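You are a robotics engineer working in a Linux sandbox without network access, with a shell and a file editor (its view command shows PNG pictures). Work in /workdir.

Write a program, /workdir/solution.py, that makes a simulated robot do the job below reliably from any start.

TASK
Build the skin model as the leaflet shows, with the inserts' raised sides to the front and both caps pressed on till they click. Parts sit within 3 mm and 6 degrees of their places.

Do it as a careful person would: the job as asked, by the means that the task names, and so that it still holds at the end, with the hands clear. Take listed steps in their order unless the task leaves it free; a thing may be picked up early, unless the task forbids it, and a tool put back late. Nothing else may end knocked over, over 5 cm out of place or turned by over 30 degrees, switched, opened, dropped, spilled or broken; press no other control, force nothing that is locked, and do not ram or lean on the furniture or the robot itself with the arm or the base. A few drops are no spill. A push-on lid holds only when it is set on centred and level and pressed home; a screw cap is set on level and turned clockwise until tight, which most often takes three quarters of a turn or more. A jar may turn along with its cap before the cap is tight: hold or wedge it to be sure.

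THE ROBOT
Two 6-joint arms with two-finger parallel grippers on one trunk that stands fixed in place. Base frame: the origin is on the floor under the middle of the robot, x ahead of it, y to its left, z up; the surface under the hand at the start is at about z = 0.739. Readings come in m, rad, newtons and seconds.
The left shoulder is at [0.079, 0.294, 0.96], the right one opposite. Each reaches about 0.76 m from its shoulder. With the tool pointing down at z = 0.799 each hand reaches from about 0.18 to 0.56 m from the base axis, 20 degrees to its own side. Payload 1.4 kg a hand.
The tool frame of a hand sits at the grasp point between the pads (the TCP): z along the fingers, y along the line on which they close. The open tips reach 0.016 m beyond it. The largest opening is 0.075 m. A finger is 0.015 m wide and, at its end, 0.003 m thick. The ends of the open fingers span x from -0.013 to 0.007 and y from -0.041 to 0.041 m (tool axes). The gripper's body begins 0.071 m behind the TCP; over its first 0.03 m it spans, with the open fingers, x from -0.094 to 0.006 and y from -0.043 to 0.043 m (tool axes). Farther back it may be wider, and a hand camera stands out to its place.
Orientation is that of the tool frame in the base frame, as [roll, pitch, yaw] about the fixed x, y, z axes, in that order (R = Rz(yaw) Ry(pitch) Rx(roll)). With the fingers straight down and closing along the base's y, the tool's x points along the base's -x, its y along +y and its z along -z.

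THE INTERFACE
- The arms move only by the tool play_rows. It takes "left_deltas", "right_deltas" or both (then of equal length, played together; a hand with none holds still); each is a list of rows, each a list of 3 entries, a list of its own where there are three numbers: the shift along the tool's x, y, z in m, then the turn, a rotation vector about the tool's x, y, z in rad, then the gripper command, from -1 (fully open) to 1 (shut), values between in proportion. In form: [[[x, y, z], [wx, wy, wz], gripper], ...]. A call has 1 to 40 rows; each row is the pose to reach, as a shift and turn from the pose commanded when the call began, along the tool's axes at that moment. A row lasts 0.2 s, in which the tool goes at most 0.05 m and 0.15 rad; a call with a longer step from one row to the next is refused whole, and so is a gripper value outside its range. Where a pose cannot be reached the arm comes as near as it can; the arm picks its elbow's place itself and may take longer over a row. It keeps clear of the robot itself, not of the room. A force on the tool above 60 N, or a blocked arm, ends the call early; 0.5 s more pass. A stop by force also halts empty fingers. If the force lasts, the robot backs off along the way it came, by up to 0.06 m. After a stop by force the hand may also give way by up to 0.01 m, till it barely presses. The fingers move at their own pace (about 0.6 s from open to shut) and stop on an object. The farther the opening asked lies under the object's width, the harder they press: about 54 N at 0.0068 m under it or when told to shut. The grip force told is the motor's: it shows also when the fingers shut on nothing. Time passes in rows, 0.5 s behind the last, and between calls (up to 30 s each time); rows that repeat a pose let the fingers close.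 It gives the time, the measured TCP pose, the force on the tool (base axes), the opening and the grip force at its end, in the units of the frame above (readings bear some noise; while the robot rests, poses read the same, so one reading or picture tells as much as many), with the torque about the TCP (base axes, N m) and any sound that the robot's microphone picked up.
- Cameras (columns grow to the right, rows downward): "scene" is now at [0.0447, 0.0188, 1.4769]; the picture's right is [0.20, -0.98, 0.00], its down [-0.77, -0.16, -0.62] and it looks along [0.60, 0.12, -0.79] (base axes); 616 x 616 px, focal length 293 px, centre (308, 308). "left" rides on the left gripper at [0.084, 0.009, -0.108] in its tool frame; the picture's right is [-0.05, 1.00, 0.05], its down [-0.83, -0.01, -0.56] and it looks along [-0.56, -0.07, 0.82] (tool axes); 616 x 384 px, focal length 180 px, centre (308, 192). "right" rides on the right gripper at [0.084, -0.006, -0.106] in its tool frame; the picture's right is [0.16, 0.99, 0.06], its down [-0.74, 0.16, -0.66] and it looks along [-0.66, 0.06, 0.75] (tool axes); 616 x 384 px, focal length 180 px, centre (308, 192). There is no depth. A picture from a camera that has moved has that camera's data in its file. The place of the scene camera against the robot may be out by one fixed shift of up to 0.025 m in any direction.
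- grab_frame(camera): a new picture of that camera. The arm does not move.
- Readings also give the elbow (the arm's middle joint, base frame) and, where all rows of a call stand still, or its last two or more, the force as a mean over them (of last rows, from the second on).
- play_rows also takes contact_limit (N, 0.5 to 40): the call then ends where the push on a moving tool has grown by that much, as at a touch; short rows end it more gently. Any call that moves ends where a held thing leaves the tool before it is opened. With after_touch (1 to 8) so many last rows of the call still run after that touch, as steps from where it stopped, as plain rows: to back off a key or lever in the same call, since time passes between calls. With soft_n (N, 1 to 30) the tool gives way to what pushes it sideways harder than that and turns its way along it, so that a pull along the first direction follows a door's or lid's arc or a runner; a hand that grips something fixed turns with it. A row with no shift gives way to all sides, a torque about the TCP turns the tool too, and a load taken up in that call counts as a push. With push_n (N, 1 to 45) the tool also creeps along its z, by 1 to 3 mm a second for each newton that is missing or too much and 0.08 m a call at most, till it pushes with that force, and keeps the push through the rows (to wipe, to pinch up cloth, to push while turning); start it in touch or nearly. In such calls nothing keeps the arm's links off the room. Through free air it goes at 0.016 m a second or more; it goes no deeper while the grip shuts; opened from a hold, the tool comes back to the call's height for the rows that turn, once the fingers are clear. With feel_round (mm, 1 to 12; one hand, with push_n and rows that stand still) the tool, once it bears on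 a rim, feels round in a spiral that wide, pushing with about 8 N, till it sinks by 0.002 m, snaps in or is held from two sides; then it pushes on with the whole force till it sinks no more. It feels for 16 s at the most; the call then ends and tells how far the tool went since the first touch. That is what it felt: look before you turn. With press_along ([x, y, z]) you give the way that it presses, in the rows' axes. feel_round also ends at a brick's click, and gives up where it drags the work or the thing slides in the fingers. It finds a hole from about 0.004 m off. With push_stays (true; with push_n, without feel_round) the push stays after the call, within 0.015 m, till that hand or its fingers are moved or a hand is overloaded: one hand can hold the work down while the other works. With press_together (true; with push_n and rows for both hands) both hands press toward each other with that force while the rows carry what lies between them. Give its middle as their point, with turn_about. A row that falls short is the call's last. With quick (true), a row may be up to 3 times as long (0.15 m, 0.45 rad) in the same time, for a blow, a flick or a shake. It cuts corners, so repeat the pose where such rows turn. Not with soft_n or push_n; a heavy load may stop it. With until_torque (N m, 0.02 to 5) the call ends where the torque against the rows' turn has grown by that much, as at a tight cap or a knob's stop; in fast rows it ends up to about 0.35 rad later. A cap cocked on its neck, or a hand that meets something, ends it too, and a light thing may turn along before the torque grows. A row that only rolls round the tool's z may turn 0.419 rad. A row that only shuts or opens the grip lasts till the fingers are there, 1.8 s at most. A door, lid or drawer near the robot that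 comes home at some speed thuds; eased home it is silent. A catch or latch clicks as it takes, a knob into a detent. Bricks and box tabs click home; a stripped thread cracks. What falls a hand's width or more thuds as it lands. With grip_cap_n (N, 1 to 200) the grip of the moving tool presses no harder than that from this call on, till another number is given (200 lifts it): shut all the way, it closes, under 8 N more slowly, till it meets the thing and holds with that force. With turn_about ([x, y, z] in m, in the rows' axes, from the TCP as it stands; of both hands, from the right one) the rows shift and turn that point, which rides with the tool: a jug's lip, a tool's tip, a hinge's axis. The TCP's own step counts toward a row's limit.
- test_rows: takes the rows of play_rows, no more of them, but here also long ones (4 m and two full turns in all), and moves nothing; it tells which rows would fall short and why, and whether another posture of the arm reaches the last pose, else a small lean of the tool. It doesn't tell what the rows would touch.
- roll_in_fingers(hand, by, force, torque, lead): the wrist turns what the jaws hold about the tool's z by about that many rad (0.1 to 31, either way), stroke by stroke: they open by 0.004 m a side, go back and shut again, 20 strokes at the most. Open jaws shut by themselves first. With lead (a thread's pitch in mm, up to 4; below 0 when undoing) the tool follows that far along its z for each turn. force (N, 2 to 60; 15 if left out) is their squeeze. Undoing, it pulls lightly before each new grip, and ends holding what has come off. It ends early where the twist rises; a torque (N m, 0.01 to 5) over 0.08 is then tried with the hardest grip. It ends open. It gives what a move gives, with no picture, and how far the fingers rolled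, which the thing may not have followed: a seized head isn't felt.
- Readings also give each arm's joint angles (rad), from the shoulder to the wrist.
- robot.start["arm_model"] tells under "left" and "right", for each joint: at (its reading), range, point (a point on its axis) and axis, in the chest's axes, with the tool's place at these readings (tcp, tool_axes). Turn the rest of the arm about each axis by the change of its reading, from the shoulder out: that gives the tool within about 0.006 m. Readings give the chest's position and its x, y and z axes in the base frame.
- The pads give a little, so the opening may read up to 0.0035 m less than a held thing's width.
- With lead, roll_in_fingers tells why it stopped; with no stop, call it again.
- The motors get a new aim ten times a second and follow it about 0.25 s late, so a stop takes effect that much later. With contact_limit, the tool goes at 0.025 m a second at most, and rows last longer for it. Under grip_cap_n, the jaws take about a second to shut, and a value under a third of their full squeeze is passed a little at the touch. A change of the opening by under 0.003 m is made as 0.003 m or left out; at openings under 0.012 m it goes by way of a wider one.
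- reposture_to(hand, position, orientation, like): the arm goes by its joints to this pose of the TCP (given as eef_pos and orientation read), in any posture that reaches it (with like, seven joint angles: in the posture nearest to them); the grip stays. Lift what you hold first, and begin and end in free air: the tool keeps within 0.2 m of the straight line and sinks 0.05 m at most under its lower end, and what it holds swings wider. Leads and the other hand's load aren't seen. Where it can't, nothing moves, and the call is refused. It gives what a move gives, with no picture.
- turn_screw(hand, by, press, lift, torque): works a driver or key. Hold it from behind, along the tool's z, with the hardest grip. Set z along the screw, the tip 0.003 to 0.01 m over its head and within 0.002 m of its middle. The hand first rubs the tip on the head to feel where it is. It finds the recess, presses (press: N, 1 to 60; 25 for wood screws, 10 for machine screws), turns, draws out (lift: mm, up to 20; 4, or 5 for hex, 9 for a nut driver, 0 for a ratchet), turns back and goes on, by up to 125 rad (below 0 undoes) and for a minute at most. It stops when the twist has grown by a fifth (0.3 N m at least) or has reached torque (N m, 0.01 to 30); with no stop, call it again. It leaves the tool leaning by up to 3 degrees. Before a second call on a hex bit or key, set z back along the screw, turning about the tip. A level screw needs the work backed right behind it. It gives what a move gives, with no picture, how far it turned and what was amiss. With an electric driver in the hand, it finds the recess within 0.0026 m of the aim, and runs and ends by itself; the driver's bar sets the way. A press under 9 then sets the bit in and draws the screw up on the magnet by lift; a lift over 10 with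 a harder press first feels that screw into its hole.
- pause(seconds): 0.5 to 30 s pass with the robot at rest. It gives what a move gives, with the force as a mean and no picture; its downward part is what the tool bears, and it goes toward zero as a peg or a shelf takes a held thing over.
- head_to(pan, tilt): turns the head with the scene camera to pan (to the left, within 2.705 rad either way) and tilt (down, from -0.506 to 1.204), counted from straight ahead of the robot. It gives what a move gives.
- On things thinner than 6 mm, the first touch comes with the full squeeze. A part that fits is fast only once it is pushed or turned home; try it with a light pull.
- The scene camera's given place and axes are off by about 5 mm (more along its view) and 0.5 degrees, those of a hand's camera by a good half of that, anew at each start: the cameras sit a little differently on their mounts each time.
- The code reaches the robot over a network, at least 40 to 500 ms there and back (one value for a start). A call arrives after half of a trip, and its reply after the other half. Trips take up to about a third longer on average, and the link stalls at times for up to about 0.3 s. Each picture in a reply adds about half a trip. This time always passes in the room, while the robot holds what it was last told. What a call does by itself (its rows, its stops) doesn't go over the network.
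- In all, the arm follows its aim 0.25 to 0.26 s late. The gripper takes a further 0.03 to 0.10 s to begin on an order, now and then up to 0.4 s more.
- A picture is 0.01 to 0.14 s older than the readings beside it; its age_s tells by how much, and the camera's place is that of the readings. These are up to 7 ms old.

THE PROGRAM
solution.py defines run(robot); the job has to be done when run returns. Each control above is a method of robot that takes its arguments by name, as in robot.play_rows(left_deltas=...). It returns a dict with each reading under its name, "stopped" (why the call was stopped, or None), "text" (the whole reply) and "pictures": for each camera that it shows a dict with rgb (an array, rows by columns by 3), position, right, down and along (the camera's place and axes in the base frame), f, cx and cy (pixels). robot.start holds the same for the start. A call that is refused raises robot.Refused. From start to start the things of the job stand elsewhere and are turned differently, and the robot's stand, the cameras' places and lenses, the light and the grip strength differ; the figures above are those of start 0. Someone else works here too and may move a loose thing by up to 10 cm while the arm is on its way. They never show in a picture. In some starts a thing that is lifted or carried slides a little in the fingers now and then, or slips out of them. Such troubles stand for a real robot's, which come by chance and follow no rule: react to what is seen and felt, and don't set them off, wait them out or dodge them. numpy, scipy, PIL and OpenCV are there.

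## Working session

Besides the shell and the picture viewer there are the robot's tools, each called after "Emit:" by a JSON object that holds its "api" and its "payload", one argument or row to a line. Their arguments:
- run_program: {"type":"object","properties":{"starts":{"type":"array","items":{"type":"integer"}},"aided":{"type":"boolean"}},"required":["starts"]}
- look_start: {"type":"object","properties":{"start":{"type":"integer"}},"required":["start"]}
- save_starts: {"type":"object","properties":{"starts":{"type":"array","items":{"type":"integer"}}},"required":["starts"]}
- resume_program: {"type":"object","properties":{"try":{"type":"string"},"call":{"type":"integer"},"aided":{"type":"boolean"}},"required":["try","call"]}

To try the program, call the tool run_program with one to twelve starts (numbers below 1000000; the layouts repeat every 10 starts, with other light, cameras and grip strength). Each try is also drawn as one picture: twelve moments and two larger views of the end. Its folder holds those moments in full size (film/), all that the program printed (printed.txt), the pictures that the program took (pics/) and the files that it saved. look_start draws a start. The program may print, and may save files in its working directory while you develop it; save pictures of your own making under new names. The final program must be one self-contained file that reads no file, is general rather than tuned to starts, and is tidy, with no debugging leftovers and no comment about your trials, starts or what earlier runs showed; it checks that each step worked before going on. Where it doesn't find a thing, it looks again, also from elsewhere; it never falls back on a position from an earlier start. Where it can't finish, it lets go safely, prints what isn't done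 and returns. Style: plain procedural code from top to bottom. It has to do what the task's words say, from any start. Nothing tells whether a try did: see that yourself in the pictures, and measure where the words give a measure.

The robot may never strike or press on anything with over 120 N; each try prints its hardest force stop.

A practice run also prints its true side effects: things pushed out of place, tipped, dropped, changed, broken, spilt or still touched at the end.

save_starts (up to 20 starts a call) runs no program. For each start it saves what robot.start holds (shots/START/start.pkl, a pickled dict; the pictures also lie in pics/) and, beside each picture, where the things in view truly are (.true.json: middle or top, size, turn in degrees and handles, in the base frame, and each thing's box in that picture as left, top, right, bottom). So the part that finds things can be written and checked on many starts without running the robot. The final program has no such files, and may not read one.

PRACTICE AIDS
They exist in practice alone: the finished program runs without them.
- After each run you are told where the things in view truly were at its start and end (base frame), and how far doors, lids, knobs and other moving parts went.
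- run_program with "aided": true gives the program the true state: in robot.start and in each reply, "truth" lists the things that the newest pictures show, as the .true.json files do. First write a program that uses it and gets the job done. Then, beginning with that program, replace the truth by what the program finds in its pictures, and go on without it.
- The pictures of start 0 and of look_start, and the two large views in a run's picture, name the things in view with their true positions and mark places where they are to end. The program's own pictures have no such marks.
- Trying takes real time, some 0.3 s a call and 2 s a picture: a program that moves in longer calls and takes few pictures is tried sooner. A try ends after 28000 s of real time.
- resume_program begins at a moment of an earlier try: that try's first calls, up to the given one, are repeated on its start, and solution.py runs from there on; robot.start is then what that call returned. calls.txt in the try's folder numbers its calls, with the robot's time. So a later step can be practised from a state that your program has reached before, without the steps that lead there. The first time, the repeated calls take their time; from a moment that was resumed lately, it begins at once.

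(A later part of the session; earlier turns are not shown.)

View /workdir/tmp/a.png

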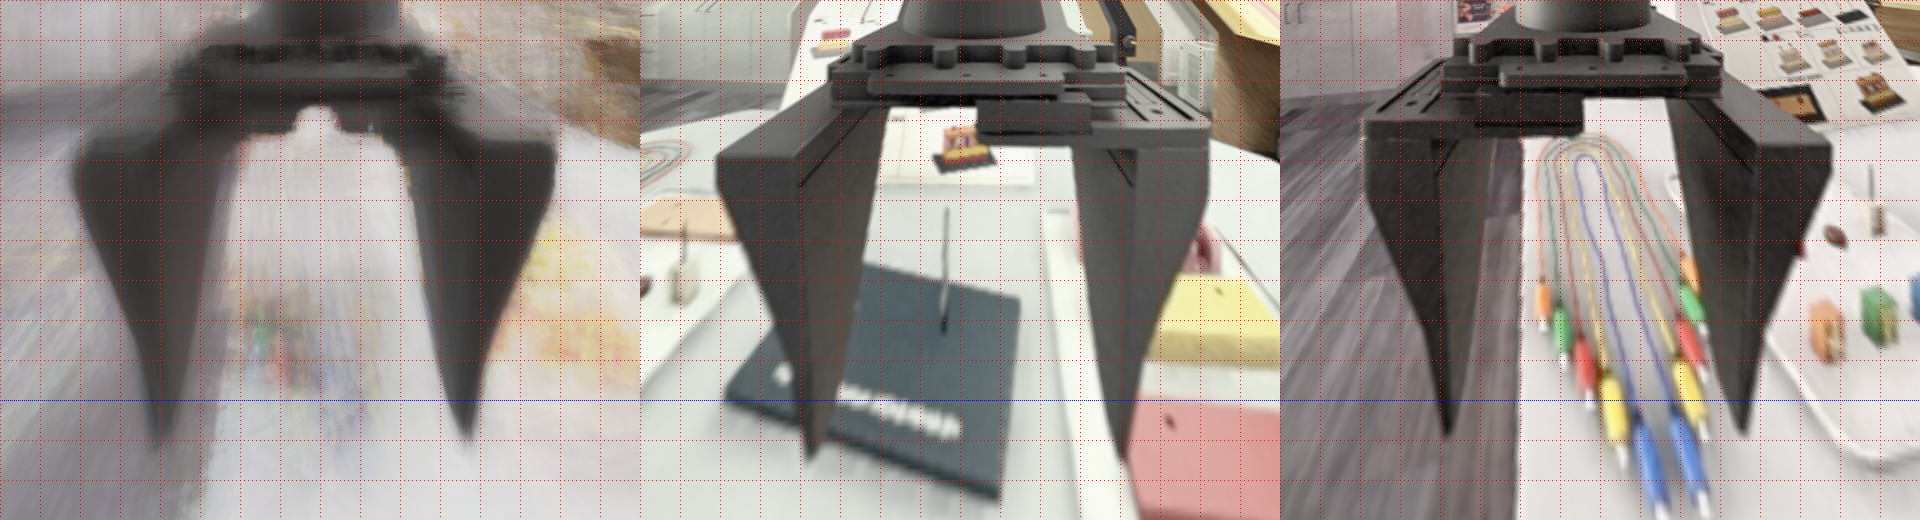

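```bash
cd /workdir && ls -la . dev src && cat src/a_geom.py && cat dev/kin.py
```

```text
.:
total 48
drwxr-xr-x  9 agent agent 4096 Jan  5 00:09 .
drwxr-xr-x 22 root  root  4096 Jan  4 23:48 ..
drwxr-xr-x  2 agent agent 4096 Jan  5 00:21 dev
drwxr-xr-x  2 agent agent 4096 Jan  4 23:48 pics
drwxr-xr-x  9 agent agent 4096 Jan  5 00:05 runs
drwxr-xr-x 42 agent agent 4096 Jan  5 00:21 shots
-rw-r--r--  1 agent agent 6475 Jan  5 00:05 solution.py
drwxr-xr-x  2 agent agent 4096 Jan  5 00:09 src
drwxr-xr-x  3 agent agent 4096 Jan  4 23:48 start0
drwxr-xr-x  2 agent agent 4096 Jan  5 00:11 tmp

dev:
total 92
drwxr-xr-x 2 agent agent 4096 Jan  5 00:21 .
drwxr-xr-x 9 agent agent 4096 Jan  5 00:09 ..
-rw-r--r-- 1 agent agent 1719 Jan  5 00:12 armerr.py
-rw-r--r-- 1 agent agent 3501 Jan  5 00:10 bundle.py
-rw-r--r-- 1 agent agent 4352 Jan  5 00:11 calib.py
-rw-r--r-- 1 agent agent 1716 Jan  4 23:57 ex1.py
-rw-r--r-- 1 agent agent 2589 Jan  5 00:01 ex2.py
-rw-r--r-- 1 agent agent 3353 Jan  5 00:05 ex3.py
-rw-r--r-- 1 agent agent 1570 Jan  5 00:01 exbase.py
-rw-r--r-- 1 agent agent 1546 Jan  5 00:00 kin.py
-rw-r--r-- 1 agent agent  790 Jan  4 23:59 kin0.py
-rw-r--r-- 1 agent agent 1205 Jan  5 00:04 lines.py
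-rw-r--r-- 1 agent agent  336 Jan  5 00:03 logpics.py
-rw-r--r-- 1 agent agent  317 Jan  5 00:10 ov.py
-rw-r--r-- 1 agent agent 1611 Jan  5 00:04 pnp0.py
-rw-r--r-- 1 agent agent  860 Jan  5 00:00 reach.py
-rw-r--r-- 1 agent agent 3632 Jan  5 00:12 shapes0.py
-rw-r--r-- 1 agent agent  706 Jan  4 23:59 show.py
-rw-r--r-- 1 agent agent  721 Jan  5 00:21 tips.py
-rw-r--r-- 1 agent agent  416 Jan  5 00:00 truth.py
-rw-r--r-- 1 agent agent 4859 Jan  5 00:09 vis0.py

src:
total 12
drwxr-xr-x 2 agent agent 4096 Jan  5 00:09 .
drwxr-xr-x 9 agent agent 4096 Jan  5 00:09 ..
-rw-r--r-- 1 agent agent 1457 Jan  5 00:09 a_geom.py
"""Builds the skin model: layers onto the stand's pins, inserts into the dermis, caps on top."""
import cv2
import numpy as np
from scipy.spatial import ConvexHull, cKDTree
from scipy.spatial.transform import Rotation

MM = 0.001
DEG = np.pi / 180
HANDS = ('left', 'right')
UP = np.array([0., 0, 1])


# ---------------------------------------------------------------- poses (4 x 4 matrices)

def turn(vector):
    return cv2.Rodrigues(np.array(vector, float))[0]


def pose(place=(0, 0, 0), rotation=np.eye(3)):
    T = np.eye(4)
    T[:3, :3], T[:3, 3] = rotation, place
    return T


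def shifted(x=0., y=0., z=0.):
    return pose((x, y, z))


def turned(x=0., y=0., z=0.):
    return pose(rotation=turn((x, y, z)))


def inverse(T):
    return pose(-T[:3, :3].T @ T[:3, 3], T[:3, :3].T)


def from_six(six):
    return pose(six[:3], turn(six[3:]))


def to_six(T):
    return np.r_[T[:3, 3], Rotation.from_matrix(T[:3, :3]).as_rotvec()]


def apply(T, points):
    return np.asarray(points) @ T[:3, :3].T + T[:3, 3]


def adjoint(T):
    R, (x, y, z) = T[:3, :3], T[:3, 3]
    return np.block([[R, np.array([[0, -z, y], [z, 0, -x], [-y, x, 0]]) @ R], [np.zeros((3, 3)), R]])


def norm(vectors):
    return np.linalg.norm(vectors, axis=-1)


def unit(vectors):
    return vectors / np.maximum(norm(vectors), 1e-12)[..., None]


def heading(T):
    return np.arctan2(T[1, 0], T[0, 0])


def wrap(angle):
    return (angle + np.pi) % (2 * np.pi) - np.pi
import numpy as np
from scipy.spatial.transform import Rotation as Rot
DOWN = np.diag([-1., 1., -1.])
AHEAD = np.array([[0., 0, 1], [0, 1, 0], [-1, 0, 0]])
LOW = np.array([-2.5, -1.536, 0.24, -1.536, -1.536, -2.059]); HIGH = np.array([2.5, 2.059, 3.054, 1.536, 1.536, 2.059])
def rz(a): c, s = np.cos(a), np.sin(a); return np.array([[c, -s, 0], [s, c, 0], [0, 0, 1]])
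def ry(a): c, s = np.cos(a), np.sin(a); return np.array([[c, 0, s], [0, 1, 0], [-s, 0, c]])
def rx(a): c, s = np.cos(a), np.sin(a); return np.array([[1, 0, 0], [0, c, -s], [0, s, c]])
def ori(yaw=0, pitch=0, roll=0):
    return rz(np.radians(yaw)) @ rx(np.radians(roll)) @ ry(-np.radians(pitch)) @ DOWN
def ik(h, p, R):
    w = np.array(p) - 0.1663 * R[:, 2] - 0.044 * R[:, 0] - [0.06, 0.3 if h == 'left' else -0.3, 0.96]
    j1 = np.arctan2(w[1], w[0])
    M = rz(-j1) @ R @ AHEAD.T
    j5 = np.arcsin(np.clip(M[1, 0], -1, 1)); phi = np.arctan2(-M[2, 0], M[0, 0]); j6 = np.arctan2(-M[1, 2], M[1, 1])
    r = np.hypot(w[0], w[1]) - 0.02 - 0.074 * np.cos(phi); z = w[2] + 0.074 * np.sin(phi)
    d = np.hypot(r, z); a, b = 0.264, np.hypot(0.245, 0.06)
    e = np.arccos(np.clip((d * d - a * a - b * b) / (2 * a * b), -1, 1))
    j2 = np.arctan2(r, z) - np.arctan2(b * np.sin(e), a + b * np.cos(e))
    j3 = e + np.arctan2(0.06, 0.245)
    j4 = phi - j2 - j3 + np.pi / 2
    return np.array([j1, j2, j3, j4, j5, j6]), a + b - d
def margin(h, p, R):
    q, spare = ik(h, p, R)
    lim = np.minimum(q - LOW, HIGH - q); lim[2] = HIGH[2] - q[2]
    return min(spare, 0.1 * lim.min())
```

```bash
cd /workdir && cat dev/shapes0.py dev/vis0.py dev/exbase.py dev/truth.py dev/show.py
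```

```text
G0 = dict(L=80., W=26., hm=18., hf=30., hd=42., he=14., px=45., py=12., hr=3.6, pitch=30., sw=12., sy0=-23.3, sy1=-8.7, lip=9., fl=4.,
          SL=110., SW=60., sh=20., sb=3., sr=2.5, sq=2.5, ph=132., pr=3., spx=45., spy=12., iw=11., idp=6.5, ih=37.4, hh=82., hy=0., hrr=2.3, ey=-16., ehr=3.3, ex1=-60., ex2=30., cr=11., ch=16., cc=7.)
def corners(x0, x1, y0, y1, z0, z1):
    return np.array([(x, y, z) for x in (x0, x1) for y in (y0, y1) for z in (z0, z1)], float)
def planes(points):
    return np.unique(ConvexHull(points).equations.round(7), axis=0)
def walls(outline, z0, z1, top=True, bottom=True, upright=True):
    P = np.array(outline, float); Q = np.roll(P, -1, 0)
    N = np.c_[unit((Q - P)[:, ::-1] * [1, -1]), np.zeros(len(P))]
    edges = []
    for k, (p, q) in enumerate(zip(P, Q)):
        edges += [[(*p, z1), (*q, z1), N[k], UP]] * top + [[(*p, z0), (*q, z0), N[k], -UP]] * bottom
        edges += [[(*p, z0), (*p, z1), N[k], N[k - 1]]] * upright
    return edges
def oblong(x, y):
    return [(-x, -y), (x, -y), (x, y), (-x, y)]
def circle(x, y, r, n=12):
    a = np.arange(n) * 2 * np.pi / n
    return np.c_[x + r * np.cos(a), y + r * np.sin(a)]
def shape(edges=(), solids=(), cloud=(), rods=()):
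    return dict(edges=np.array(edges, float).reshape(-1, 4, 3) * np.array([MM, MM, 1, 1])[:, None], solids=[planes(np.array(s) * MM) for s in solids],
                cloud=np.array(cloud, float).reshape(-1, 3) * MM, rods=np.array(rods, float).reshape(-1, 5) * MM)
def make_shapes(G):
    g = type('g', (), G); S = {}
    def layer(h, holes):
        return walls(oblong(g.L, g.W), 0, h) + sum([walls(circle(*c)[::-1], 0, h, upright=False) for c in holes], [])
    pins = [(-g.px, g.py, g.hr), (g.px, g.py, g.hr)]
    for n, h, holes in (('muscle', g.hm, pins), ('fat', g.hf, pins), ('epidermis', g.he, pins + [(g.ex1, g.ey, g.ehr), (g.ex2, g.ey, g.ehr)])):
        S[n] = shape(layer(h, holes), [corners(-g.L, g.L, -g.W, g.W, 0, h)])
    xs = (np.arange(5) - 2) * g.pitch
    slot = lambda x: [(x - g.lip, -g.W), (x - g.lip, g.sy0), (x - g.sw, g.sy0), (x - g.sw, g.sy1), (x + g.sw, g.sy1), (x + g.sw, g.sy0), (x + g.lip, g.sy0), (x + g.lip, -g.W)]
    box = oblong(g.L, g.W)
    E = walls(box[:1] + sum([slot(x) for x in xs], []) + box[1:], 0, g.hd, bottom=False, upright=False) + walls(box, 0, g.hd, top=False)
    E += sum([walls(circle(*c)[::-1], 0, g.hd, upright=False) for c in pins], [])
    for x in xs:
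        E += [[(x + s * g.lip, -g.W, g.fl), (x + s * g.lip, -g.W, g.hd), (0, -1, 0), (-s, 0, 0)] for s in (-1, 1)]
    sol = [corners(-g.L, g.L, g.sy1, g.W, 0, g.hd), corners(-g.L, g.L, -g.W, g.W, 0, g.fl)]
    for w, y1 in ((g.sw, g.W), (g.lip, g.sy0)):
        sol += [corners(a, b, -g.W, y1, 0, g.hd) for a, b in zip(np.r_[-g.L, xs + w], np.r_[xs - w, g.L])]
    S['dermis'] = shape(E, sol)
    cloud = np.r_[corners(-g.SL, g.SL, -g.SW, g.SW, g.sb + g.sq, g.sh - g.sr), [(*p, z) for c, z in ((g.sr, g.sh), (g.sq, g.sb)) for p in oblong(g.SL - c, g.SW - c)]]
    S['stand'] = shape([], [corners(-g.SL + 2, g.SL - 2, -g.SW + 2, g.SW - 2, g.sb + 2, g.sh - 2)], cloud, [(s * g.spx, g.spy, g.sh + 8, g.ph - 5, g.pr) for s in (-1, 1)])
    for n in ('oil', 'sweat', 'nerve', 'hair', 'hair2'):
        S[n] = shape(walls(oblong(g.iw, g.idp), 0, g.ih), [corners(-g.iw, g.iw, -g.idp, g.idp, 0, g.ih)], rods=[(0, g.hy, g.ih + 2, g.hh - 7, g.hrr)] * (n[0] == 'h'))
    dome = [(g.cr, 0)] + [(g.cr * np.cos(e), g.cc + (g.ch - g.cc) * np.sin(e)) for e in np.linspace(0, 1.5, 7)]
    for n in ('mole', 'pimple'):
        S[n] = shape(cloud=[(*p, z) for r, z in dome for p in circle(0, 0, r, 24)])
    return S
def make_view(picture):
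    rgb = np.asarray(picture['rgb'], np.float32)
    T = pose(picture['position'], Rotation.from_matrix(np.array([picture['right'], picture['down'], picture['along']]).T).as_matrix())
    return dict(rgb=cv2.GaussianBlur(rgb, (0, 0), 0.5), f=picture['f'], middle=np.array([picture['cx'], picture['cy']]) - 0.5, read=T, T=T.copy())
def project(view, points):
    return view['middle'] + view['f'] * points[..., :2] / np.maximum(points[..., 2:], 1e-3)
def pixels(image, uv, how=cv2.INTER_LINEAR):
    flat = uv.astype(np.float32).reshape(len(uv), -1, 2)
    return cv2.remap(image, flat, None, how, borderMode=cv2.BORDER_REPLICATE).reshape(uv.shape[:-1] + image.shape[2:])
def hidden(eye, points, solid, slack):
    start = solid[:, :3] @ eye + solid[:, 3] - slack
    slope = (points - eye) @ solid[:, :3].T
    cross = -start / np.where(np.abs(slope) < 1e-12, 1e-12, slope)
    return np.where(slope < 0, cross, 0).max(1) < np.where(slope < 0, 1, cross).min(1)
def outline(view, form, M, scale, step=1.5):
    """M: camera-from-part."""
    eye = inverse(M)[:3, 3] / scale
    P, Q, A, B = form['edges'].transpose(1, 0, 2)
    a, b = ((eye - P) * A).sum(1) > 0, ((eye - P) * B).sum(1) > 0
    ids = [np.c_[np.zeros(len(P)), np.arange(len(P)), np.arange(len(P))][a | b]]
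    lines = [np.c_[P, Q, A + B, a ^ b, np.zeros(len(P))][a | b]]
    if len(form['cloud']):
        V = form['cloud']
        C = apply(M, V * scale); axis = unit(C.mean(0)); side = unit(np.cross(axis, [0.3, 0.9, 0.1]))
        ring = cv2.convexHull((1000 * C @ np.c_[side, np.cross(axis, side)] / (C @ axis)[:, None]).astype(np.float32), returnPoints=False)[:, 0]
        P, Q = V[ring], V[np.roll(ring, -1)]
        out = unit(np.cross(Q - P, P - eye)); out *= np.sign(((P - V.mean(0)) * out).sum(1))[:, None]
        lines.append(np.c_[P, Q, out, np.ones(len(P)), np.zeros(len(P))]); ids.append(np.c_[np.ones(len(P)), ring, np.roll(ring, -1)])
    for k, (x, y, z0, z1, r) in enumerate(form['rods']):
        lines.append([[x, y, z0, x, y, z1, 1, 0, 0, 1, r]]); ids.append([[2, k, k]])
    lines = np.concatenate(lines); ids = np.concatenate(ids).astype(int)
    P, Q = lines[:, :3] * scale, lines[:, 3:6] * scale
    length = norm(project(view, apply(M, Q)) - project(view, apply(M, P)))
    count = np.clip(np.round(length / step + 0.2), 0, 120).astype(int)
    line = np.repeat(np.arange(len(P)), count)
    t = (np.arange(len(line)) - (np.cumsum(count) - count)[line] + 0.5) / count[line]
    X = P[line] + t[:, None] * (Q - P)[line]
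    C = apply(M, X)
    across = unit(np.cross(C, (Q - P)[line] @ M[:3, :3].T))
    across *= np.where((across * (lines[line, 6:9] @ M[:3, :3].T)).sum(1) < 0, -1, 1)[:, None]
    uv = project(view, C)
    width = lines[line, 10] * scale * view['f'] / np.maximum(C[:, 2] * norm(across[:, :2]), 1e-3)
    marks = dict(X=X, uv=uv, n=unit(across[:, :2]), rim=lines[line, 9] > 0, width=width, line=line, C=C, ids=ids[line], t=t)
    return pick(marks, (C[:, 2] > 0.02) & (uv > 4).all(1) & (uv < np.array(view['rgb'].shape[1::-1]) - 5).all(1))
def pick(marks, keep):
    return {k: v[keep] for k, v in marks.items()}
def measure(view, marks, reach):
    """Offset of the picture's edge from each mark, and its contrast."""
    half = int(2 * (reach + 2 + marks['width'].max()))
    along = np.arange(-half, half + 1) * 0.5
    n = marks['n']
    uv = marks['uv'][:, None] + along[None, :, None] * n[:, None]
    side = (n[:, ::-1] * [1, -1])[:, None]
    profile = sum(pixels(view['rgb'], uv + k * side, cv2.INTER_CUBIC) for k in (-0.8, 0, 0.8)) / 3
    slope = cv2.GaussianBlur(np.gradient(profile, 0.5, axis=1), (5, 1), 0.8)
    power = norm(slope)
    rod = marks['width'] > 0
    if rod.any():
        rows = np.arange(rod.sum())[:, None] + 0 * along
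        at = lambda image, d: pixels(np.ascontiguousarray(image[rod]), np.stack([half + 2 * (along + d[:, None]), rows], -1))
        w = np.maximum(marks['width'][rod], 1.0)
        power[rod] = np.sqrt(np.maximum(at(power, -w) * at(power, w), 0))
    peak = (power >= np.roll(power, 1, 1)) & (power >= np.roll(power, -1, 1)) & (np.abs(along) <= reach)
    k = np.clip((power * peak * np.exp(-0.5 * (along / (0.7 * reach)) ** 2)).argmax(1), 1, len(along) - 2)
    i = np.arange(len(k))
    a, b, c = power[i, k - 1], power[i, k], power[i, k + 1]
    return along[k] + 0.25 * np.clip((c - a) / np.maximum(2 * b - a - c, 1e-6), -1, 1), b * peak[i, k]
def slopes(view, C, n):
    g = view['f'] / C[:, 2:] * np.c_[n, -(n * C[:, :2]).sum(1) / C[:, 2]]
    return g
def gripper(opening):
    y = opening / 2 / MM
    finger = np.array([(x, yy, z) for x0, x1, th, z in ((-8, 7, 3, 16), (-60, 7, 27, -45), (-80, 7, 27, -72)) for x in (x0, x1) for yy in (y, y + th)])
    return [planes(finger * [1, s, 1] * MM) for s in (-1, 1)] + [planes(corners(-94, 7, -48, 48, -250, -68) * MM)]
import numpy as np, pickle, time
from scipy.spatial.transform import Rotation as Rot
np.set_printoptions(precision=4, suppress=True, linewidth=200)
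DOWN = np.diag([-1., 1., -1.])
S = {}
LOG = []
def pose(r, h):
    return np.array(r[h + '_eef_pos']), Rot.from_euler('xyz', r[h + '_orientation']).as_matrix()
def init(robot):
    S['robot'] = robot; S['r'] = dict(robot.start)
    for h in ('left', 'right'):
        S[h] = pose(robot.start, h); S[h + 'g'] = -1
def move(h, p, R, g=None, v=0.03, w=0.12, hold=1, **kw):
    p0, R0 = S[h]
    if margin(h, p, R) < 0.004:
        print('UNREACHABLE', p, margin(h, p, R)); return
    if g is not None: S[h + 'g'] = g
    d = R0.T @ (np.array(p) - p0); rv = Rot.from_matrix(R0.T @ R).as_rotvec()
    n = int(max(1, np.ceil(np.linalg.norm(d) / v), np.ceil(np.linalg.norm(rv) / w)))
    rows = [[(d * min(1, i / n)).tolist(), (rv * min(1, i / n)).tolist(), S[h + 'g']] for i in range(1, n + 1 + hold)]
    r = S['robot'].play_rows(**{h + '_deltas': rows}, **kw)
    S[h] = (np.array(p, float), R); S['r'].update(r)
    pm, Rm = pose(r, h)
    print(h, np.array(p), 'err', ((pm - p) * 1000).round(1), 'dq', (1000*(ik(h,p,R)[0]-ik(h,p0,R0)[0])).round(0), 'qerr', (1000*(ik(h,pm,Rm)[0]-ik(h,p,R)[0])).round(1), r['stopped'], r[h + '_wrist_force'], r['time_s'])
    LOG.append(('move', h, S[h], r))
    return r
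def grab(c, tag=''):
    r = S['robot'].grab_frame(camera=c)
    LOG.append(('grab', c, tag, r, {k: v for k, v in S['r'].items() if k != 'pictures'}))
    return r
def save():
    pickle.dump(LOG, open('log.pkl', 'wb'))
import json
def truth(s):
    seen = {}
    for ss in (s % 10, s % 10 + 10):
      for c in ['scene', 'left', 'right']:
        for t in json.load(open(f'/workdir/shots/{ss}/pics/000_{c}.true.json'))['things']:
            n = t['name'].split()[0]
            if n == 'hair' and 'hair' in seen and abs(seen['hair']['centre'][1] - t['centre'][1]) > 0.01: n = 'hair2'
            seen.setdefault(n, t)
    return seen
import sys
from PIL import Image
# usage: show.py out cols scale rot file[:x0,y0,x1,y1] ...
out, cols, sc, rot = sys.argv[1], int(sys.argv[2]), float(sys.argv[3]), int(sys.argv[4])
ims = []
for a in sys.argv[5:]:
    f, _, c = a.partition(':')
    im = Image.open(f).convert('RGB')
    if c: im = im.crop(tuple(map(int, c.split(','))))
    im = im.resize((int(im.width * sc), int(im.height * sc)), Image.BICUBIC)
    if rot: im = im.rotate(rot, expand=True)
    ims.append(im)
w = max(i.width for i in ims); h = max(i.height for i in ims)
W = Image.new('RGB', (w * min(cols, len(ims)), h * ((len(ims) + cols - 1) // cols)))
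for k, i in enumerate(ims): W.paste(i, (k % cols * w, k // cols * h))
W.save(out)
```

View /workdir/start0/pics/000_scene.png

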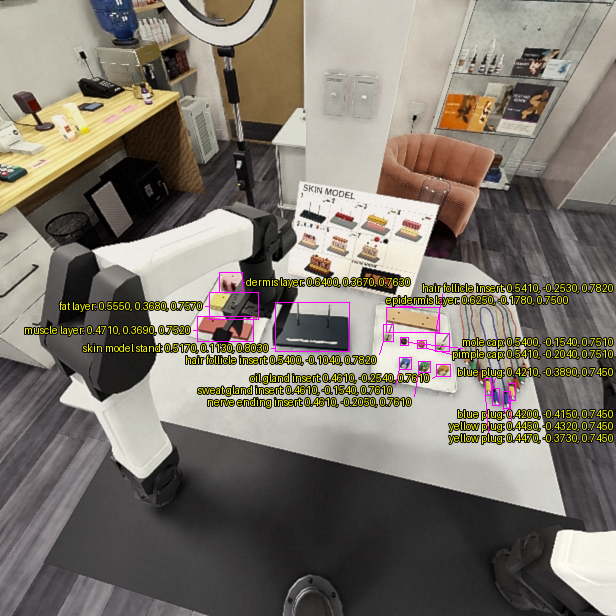

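```bash
cd /workdir && ls runs runs/005_start0 runs/005_start0/t && cat dev/ex3.py dev/armerr.py dev/calib.py
```

```text
runs:
002_start1
003_start0
004_start0
005_start0
005_start1
005_start5
005_start7

runs/005_start0:
calls.txt
film
film.png
fit.pkl
fit2.pkl
log.pkl
pics
printed.txt
solution.py
t

runs/005_start0/t:
caps.png
capsf.png
derm.png
derml.png
dermr.png
epi.png
epir.png
fat.png
fatend.png
high.png
home.png
ins.png
insf.png
insr.png
leaf.png
muscle.png
muscleend.png
over.png
pin.png
pin1.png
pinafter.png
pinmoved.png
pinshut.png
rhigh.png
rhome.png
rstand.png
stand.png
standd.png
standend.png
def look(h, p, yaw, pitch, tag, **kw):
    p = np.array(p, float)
    for pt in range(pitch, 61, 5):
        if margin(h, p, ori(yaw, pt)) > 0.008:
            move(h, p, ori(yaw, pt), **kw)
            if tag: grab(h, tag)
            return
    print('skip', tag)
def run(robot):
    init(robot)
    try:
        move('left', [0.25, 0.5, 1.0], ori()); move('right', [0.25, -0.5, 1.0], ori())
        robot.head_to(pan=0.1, tilt=0.95)
        T = {}
        for t in sorted(grab('scene', 'over')['truth'], key=lambda t: -t['centre'][1]):
            n = t['name'].split()[0]
            T[n + '2' if n in T else n] = t
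        def at(n, x, y, z):
            t = T[n]; return np.array(t['centre'][:2] + [t['foot_top_z'][0]]) + rz(np.radians(t['yaw'])) @ [x, y, z]
        yw = lambda n: T[n]['yaw'] + 90
        z0 = T['skin']['foot_top_z'][0]
        look('left', at('muscle', 0, 0, 0.15), 0, 0, 'high')
        look('left', at('muscle', 0, 0.03, 0.07), 0, 5, 'muscle')
        look('left', at('muscle', -0.04, 0, 0.07), yw('muscle') - 90, 10, 'muscleend')
        look('left', at('fat', -0.04, 0, 0.08), yw('fat') - 85, 15, 'fatend')
        look('left', at('fat', 0, 0.02, 0.09), 0, 15, 'fat')
        look('left', at('dermis', 0, 0.02, 0.09), 0, 20, 'derm')
        look('left', at('dermis', 0, 0.02, 0.09), -25, 20, 'derml')
        look('left', at('dermis', 0, 0.02, 0.09), 25, 20, 'dermr')
        look('left', [0.6, 0.3, z0 + 0.22], 0, 40, '')
        ys = T['skin']['centre'][1]
        look('left', [0.64, ys + 0.05, z0 + 0.2], 0, 45, 'leaf')
        look('left', at('skin', 0, -0.02, 0.19), yw('skin'), 15, 'stand')
        look('left', at('skin', -0.05, -0.03, 0.18), yw('skin') - 45, 30, 'standd')
        look('left', at('skin', -0.08, -0.03, 0.17), yw('skin') - 75, 30, 'standend')
        look('left', [0.3, 0.35, z0 + 0.2], 0, 10, 'home')
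        look('right', at('nerve', 0, 0, 0.17), 0, 0, 'rhigh')
        look('right', at('nerve', 0, 0.01, 0.07), 0, 10, 'ins')
        look('right', at('nerve', 0, 0.01, 0.07), 0, 40, 'insf')
        look('right', at('nerve', 0, 0.0, 0.07), 60, 25, 'insr')
        look('right', at('nerve', 0, 0.0, 0.12), 0, 25, '')
        look('right', at('mole', 0, 0.02, 0.12), 0, 25, 'caps')
        look('right', at('mole', 0.025, 0.03, 0.085), 0, 30, 'capsf')
        look('right', at('mole', 0.025, 0.03, 0.125), 0, 30, '')
        look('right', at('epidermis', 0, 0.0, 0.125), 0, 20, 'epi')
        look('right', at('epidermis', 0, -0.03, 0.125), 45, 30, 'epir')
        look('right', at('nerve', 0, 0, 0.2), 20, 20, '')
        look('right', at('skin', 0.05, -0.03, 0.18), yw('skin') + 45, 30, 'rstand')
        look('right', [0.3, -0.35, z0 + 0.2], 0, 10, 'rhome')
        yaw = -25
        pin = at('skin', -0.0445, 0.012, 0.07); back = rz(np.radians(yaw)) @ [-0.05, 0, 0]
        look('left', pin + 2 * back + [0, 0, 0.1], yaw, 40, '')
        look('left', pin + back, yaw, 40, 'pin')
        look('left', pin, yaw, 40, 'pin')
        look('left', pin, yaw, 40, 'pinshut', g=1, hold=4)
        goal = np.array([0.38, 0.5 * ys + 0.0445, pin[2]])
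        look('left', goal, yaw - yw('skin'), 40, 'pinmoved', v=0.008, w=0.03)
        look('left', goal, yaw - yw('skin'), 40, '', g=-1, hold=4)
        look('left', goal + [-0.05, 0.05, 0.1], yaw - yw('skin'), 40, 'pinafter')
    finally:
        save()
exec(open('/workdir/dev/calib.py').read().split("if __name__")[0])
import kin
def chain(h, q):
    P = np.array([(0.06,0,0.96),(0.08,0,0.96),(0.08,0,1.224),(0.325,0,1.284),(0.399,0,1.284),(0.399,0,1.284)]) + [0, .3 if h=='left' else -.3, 0]
    A = np.eye(3)[[2,1,1,1,2,0]]; T=np.eye(4); out=[]
    for p,a,x in zip(P,A,q-[0,0,np.pi/2,0,0,0]):
        out.append((apply(T,p),T[:3,:3]@a)); R=turn(a*x); T=T@pose(p-R@p,R)
    return out
for run in sys.argv[1:]:
  views,T,sc=pickle.load(open(run+'/fit2.pkl','rb'))
  for h in HANDS:
    A=[];B=[];tags=[]
    for v in views:
        if v['cam']!=h or v['tag'] in('leaf',): continue
        ms=all_marks(v,T,sc)
        if sum(len(m['X']) for m in ms.values())<150: continue
        e=prior(v)[0]; p=v['tool'][:3,3]; R=v['tool'][:3,:3]; q=kin.ik(h,p,R)[0]; c=chain(h,q)
        J=np.array([np.r_[R.T@np.cross(a,p-o),R.T@a] for o,a in c]).T
        masses=[(1.3,(c[1][0]+c[2][0])/2,1),(0.9,(c[2][0]+c[3][0])/2,2),(0.45,(c[3][0]+c[4][0])/2,3),(1.1,c[4][0]+0.05*R[:,2],5)]
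        tau=np.array([sum(m*np.cross(x-o,-9.8*UP)@a for m,x,k in masses if k>=i) for i,(o,a) in enumerate(c)])
        A.append(np.c_[J*0.05,np.eye(6)*([.003]*3+[.005]*3),(J*tau)[:,1:5]*[.002,.002,.01,.01]]);B.append(e);tags.append(v['tag'])
    A=np.array(A);B=np.array(B); s=np.array([.001]*3+[.005]*3); w=np.ones(len(A))
    for n in (12,16):
      for it in range(5):
        M=(A[...,:n]/s[:,None]*w[:,None,None]).reshape(-1,n); x=np.linalg.solve(M.T@M+np.eye(n),M.T@(B/s*w[:,None]).ravel()); r=B-A[...,:n]@x; w=1/(1+(norm(r/s)/5)**2)
      print(run[-1],h,n,len(A),'joint deg',(x[:6]*.05/DEG).round(1),'mount',(x[6:9]*3).round(1),'sag',x[12:].round(1),'mad',np.median(abs(r),0)/([MM]*3+[DEG]*3))
import pickle, sys
for f in ('src/a_geom.py', 'dev/shapes0.py', 'dev/vis0.py'): exec(open('/workdir/' + f).read())
np.set_printoptions(precision=2, suppress=True, linewidth=220)
def load(run):
    L = pickle.load(open(run + '/log.pkl', 'rb')); views = []; T = {}
    for e in L:
        if e[0] != 'grab': continue
        if e[2] == 'pinshut': break
        v = make_view(e[3]['pictures'][e[1]]); v['tag'] = e[2]; v['cam'] = e[1]
        if e[1] == 'scene':
            for t in sorted(e[3]['truth'], key=lambda t: -t['centre'][1]):
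                n = t['name'].replace('skin model ', '').split()[0]; n = n + '2' if n in T else n
                if n == 'stand': sc = t['size'][0] / 0.220; c0 = t['centre']
                if n in SH: T[n] = pose(t['centre'][:2] + [t['foot_top_z'][0]], turn((0, 0, t['yaw'] * DEG)))
        else:
            r = e[4]; v['tool'] = pose(r[e[1] + '_eef_pos'], Rotation.from_euler('xyz', r[e[1] + '_orientation']).as_matrix()); v['open'] = r[e[1] + '_gripper_width']; v['q'] = np.array(r[e[1] + '_joint angles'])
            v['mount'] = inverse(v['tool']) @ v['read']
        v['skip'] = ['stand'] if any(t['name'][-5:] == 'stand' and norm(np.subtract(t['centre'], c0)) > 0.003 for t in e[3]['truth']) or (views and views[-1]['skip']) else []
        views.append(v)
    return views, T, sc
def all_marks(v, T, sc, far=0.4):
    out = {}
    for n in T:
        M = inverse(v['T']) @ T[n]
        if n in v['skip'] or (v['cam'] != 'scene' and (norm(M[:3, 3]) > (far if len(n) != 0 and n in ('stand', 'muscle', 'fat', 'dermis', 'epidermis') else 0.28) or M[2, 3] < 0.06)): continue
        m = outline(v, SH[n], M, sc)
        keep = np.ones(len(m['X']), bool)
        for k in T:
            N = inverse(T[k]) @ v['T']
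            for s in SH[k]['solids']: keep &= ~hidden(N[:3, 3] / sc, apply(N, m['C']) / sc, s, -0.05 * MM)
        if 'mount' in v:
            for s in gripper(v['open']): keep &= ~hidden(v['mount'][:3, 3], apply(v['mount'], m['C']), s, 4 * MM)
        if keep.sum() > 8: out[n] = pick(m, keep)
    return out
def weights(m, c, res, tol):
    cnt = np.bincount(m['line'])[m['line']]
    return (c ** 2 / (c ** 2 + 8 ** 2)) / (0.25 ** 2 + cnt * 0.12 ** 2) / (1 + (res / tol) ** 2) ** 2
def prior(v):
    if 'mount' not in v: return to_six(inverse(v['read']) @ v['T']), np.eye(6), 1 / np.array([.015] * 3 + [0.01] * 3)
    return to_six(inverse(v['tool']) @ v['T'] @ inverse(v['mount'])), adjoint(v['mount']), 1 / np.array([.006] * 3 + [0.05] * 3)
def fit_cam(v, T, sc, reaches):
    for reach in reaches:
        ms = all_marks(v, T, sc)
        if not ms: return 0
        J = []; R = []; Cn = []; mm = []
        for n, m in ms.items():
            off, c = measure(v, m, reach); g = slopes(v, m['C'], m['n'])
            J.append(-np.c_[g, np.cross(m['C'], g)]); R.append(off); Cn.append(weights(m, c, 0, 1))
        J = np.concatenate(J); R = np.concatenate(R); W = np.concatenate(Cn); d = np.zeros(6)
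        e, A, s = prior(v); A = A * s[:, None]
        for it in range(6):
            w = W / (1 + ((R - J @ d) / (reach * (0.8 if it < 2 else 0.35))) ** 2) ** 2 / max(1, reach / 2) ** 2
            d = np.linalg.solve(J.T @ (J * w[:, None]) + A.T @ A, J.T @ (w * R) - A.T @ (e * s))
        v['T'] = v['T'] @ from_six(d)
    return (W * (np.abs(R - J @ d) < 0.8)).sum()
def draw(v, T, sc, z=3):
    im = cv2.resize(np.clip(v['rgb'], 0, 255).astype(np.uint8), None, fx=z, fy=z, interpolation=cv2.INTER_CUBIC)
    for n, m in all_marks(v, T, sc).items():
        for u in ((m['uv'] + 0.5) * z - 0.5).round().astype(int): im[u[1], u[0]] = (0, 255, 0)
    return im[..., ::-1]
G = dict(G0); SH = make_shapes(G)
if __name__ == '__main__':
    rng = np.random.default_rng(0)
    for run in sys.argv[1:]:
        views, T, sc = load(run); last = {}
        for v in views:
            best = (-1, None)
            for k in range(8 if 'mount' in v else 1):
                if 'mount' in v:
                    v['T'] = v['tool'] @ from_six(last.get(v['cam'], np.zeros(6)) * (k % 2 == 0) + (k > 1) * rng.normal(size=6) * ([.004] * 3 + [.02] * 3)) @ v['mount']
                s = fit_cam(v, T, sc, (10, 8, 5, 3, 2))
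                if s > best[0]: best = (s, v['T'])
            v['T'] = best[1]; e = prior(v)[0]; last[v['cam']] = e
        pickle.dump((views, T, sc), open(run + '/fit.pkl', 'wb'))
```

```bash
cd /workdir && T=runs/005_start0/t && python dev/show.py tmp/a.png 3 1 180 $T/high.png $T/derm.png $T/stand.png $T/rhigh.png $T/insf.png $T/caps.png $T/leaf.png $T/muscleend.png $T/epi.png && python dev/show.py tmp/b.png 2 2 0 runs/005_start{0,1,5,7}/t/over.png:100,170,560,450
```

```text
(no output)
```

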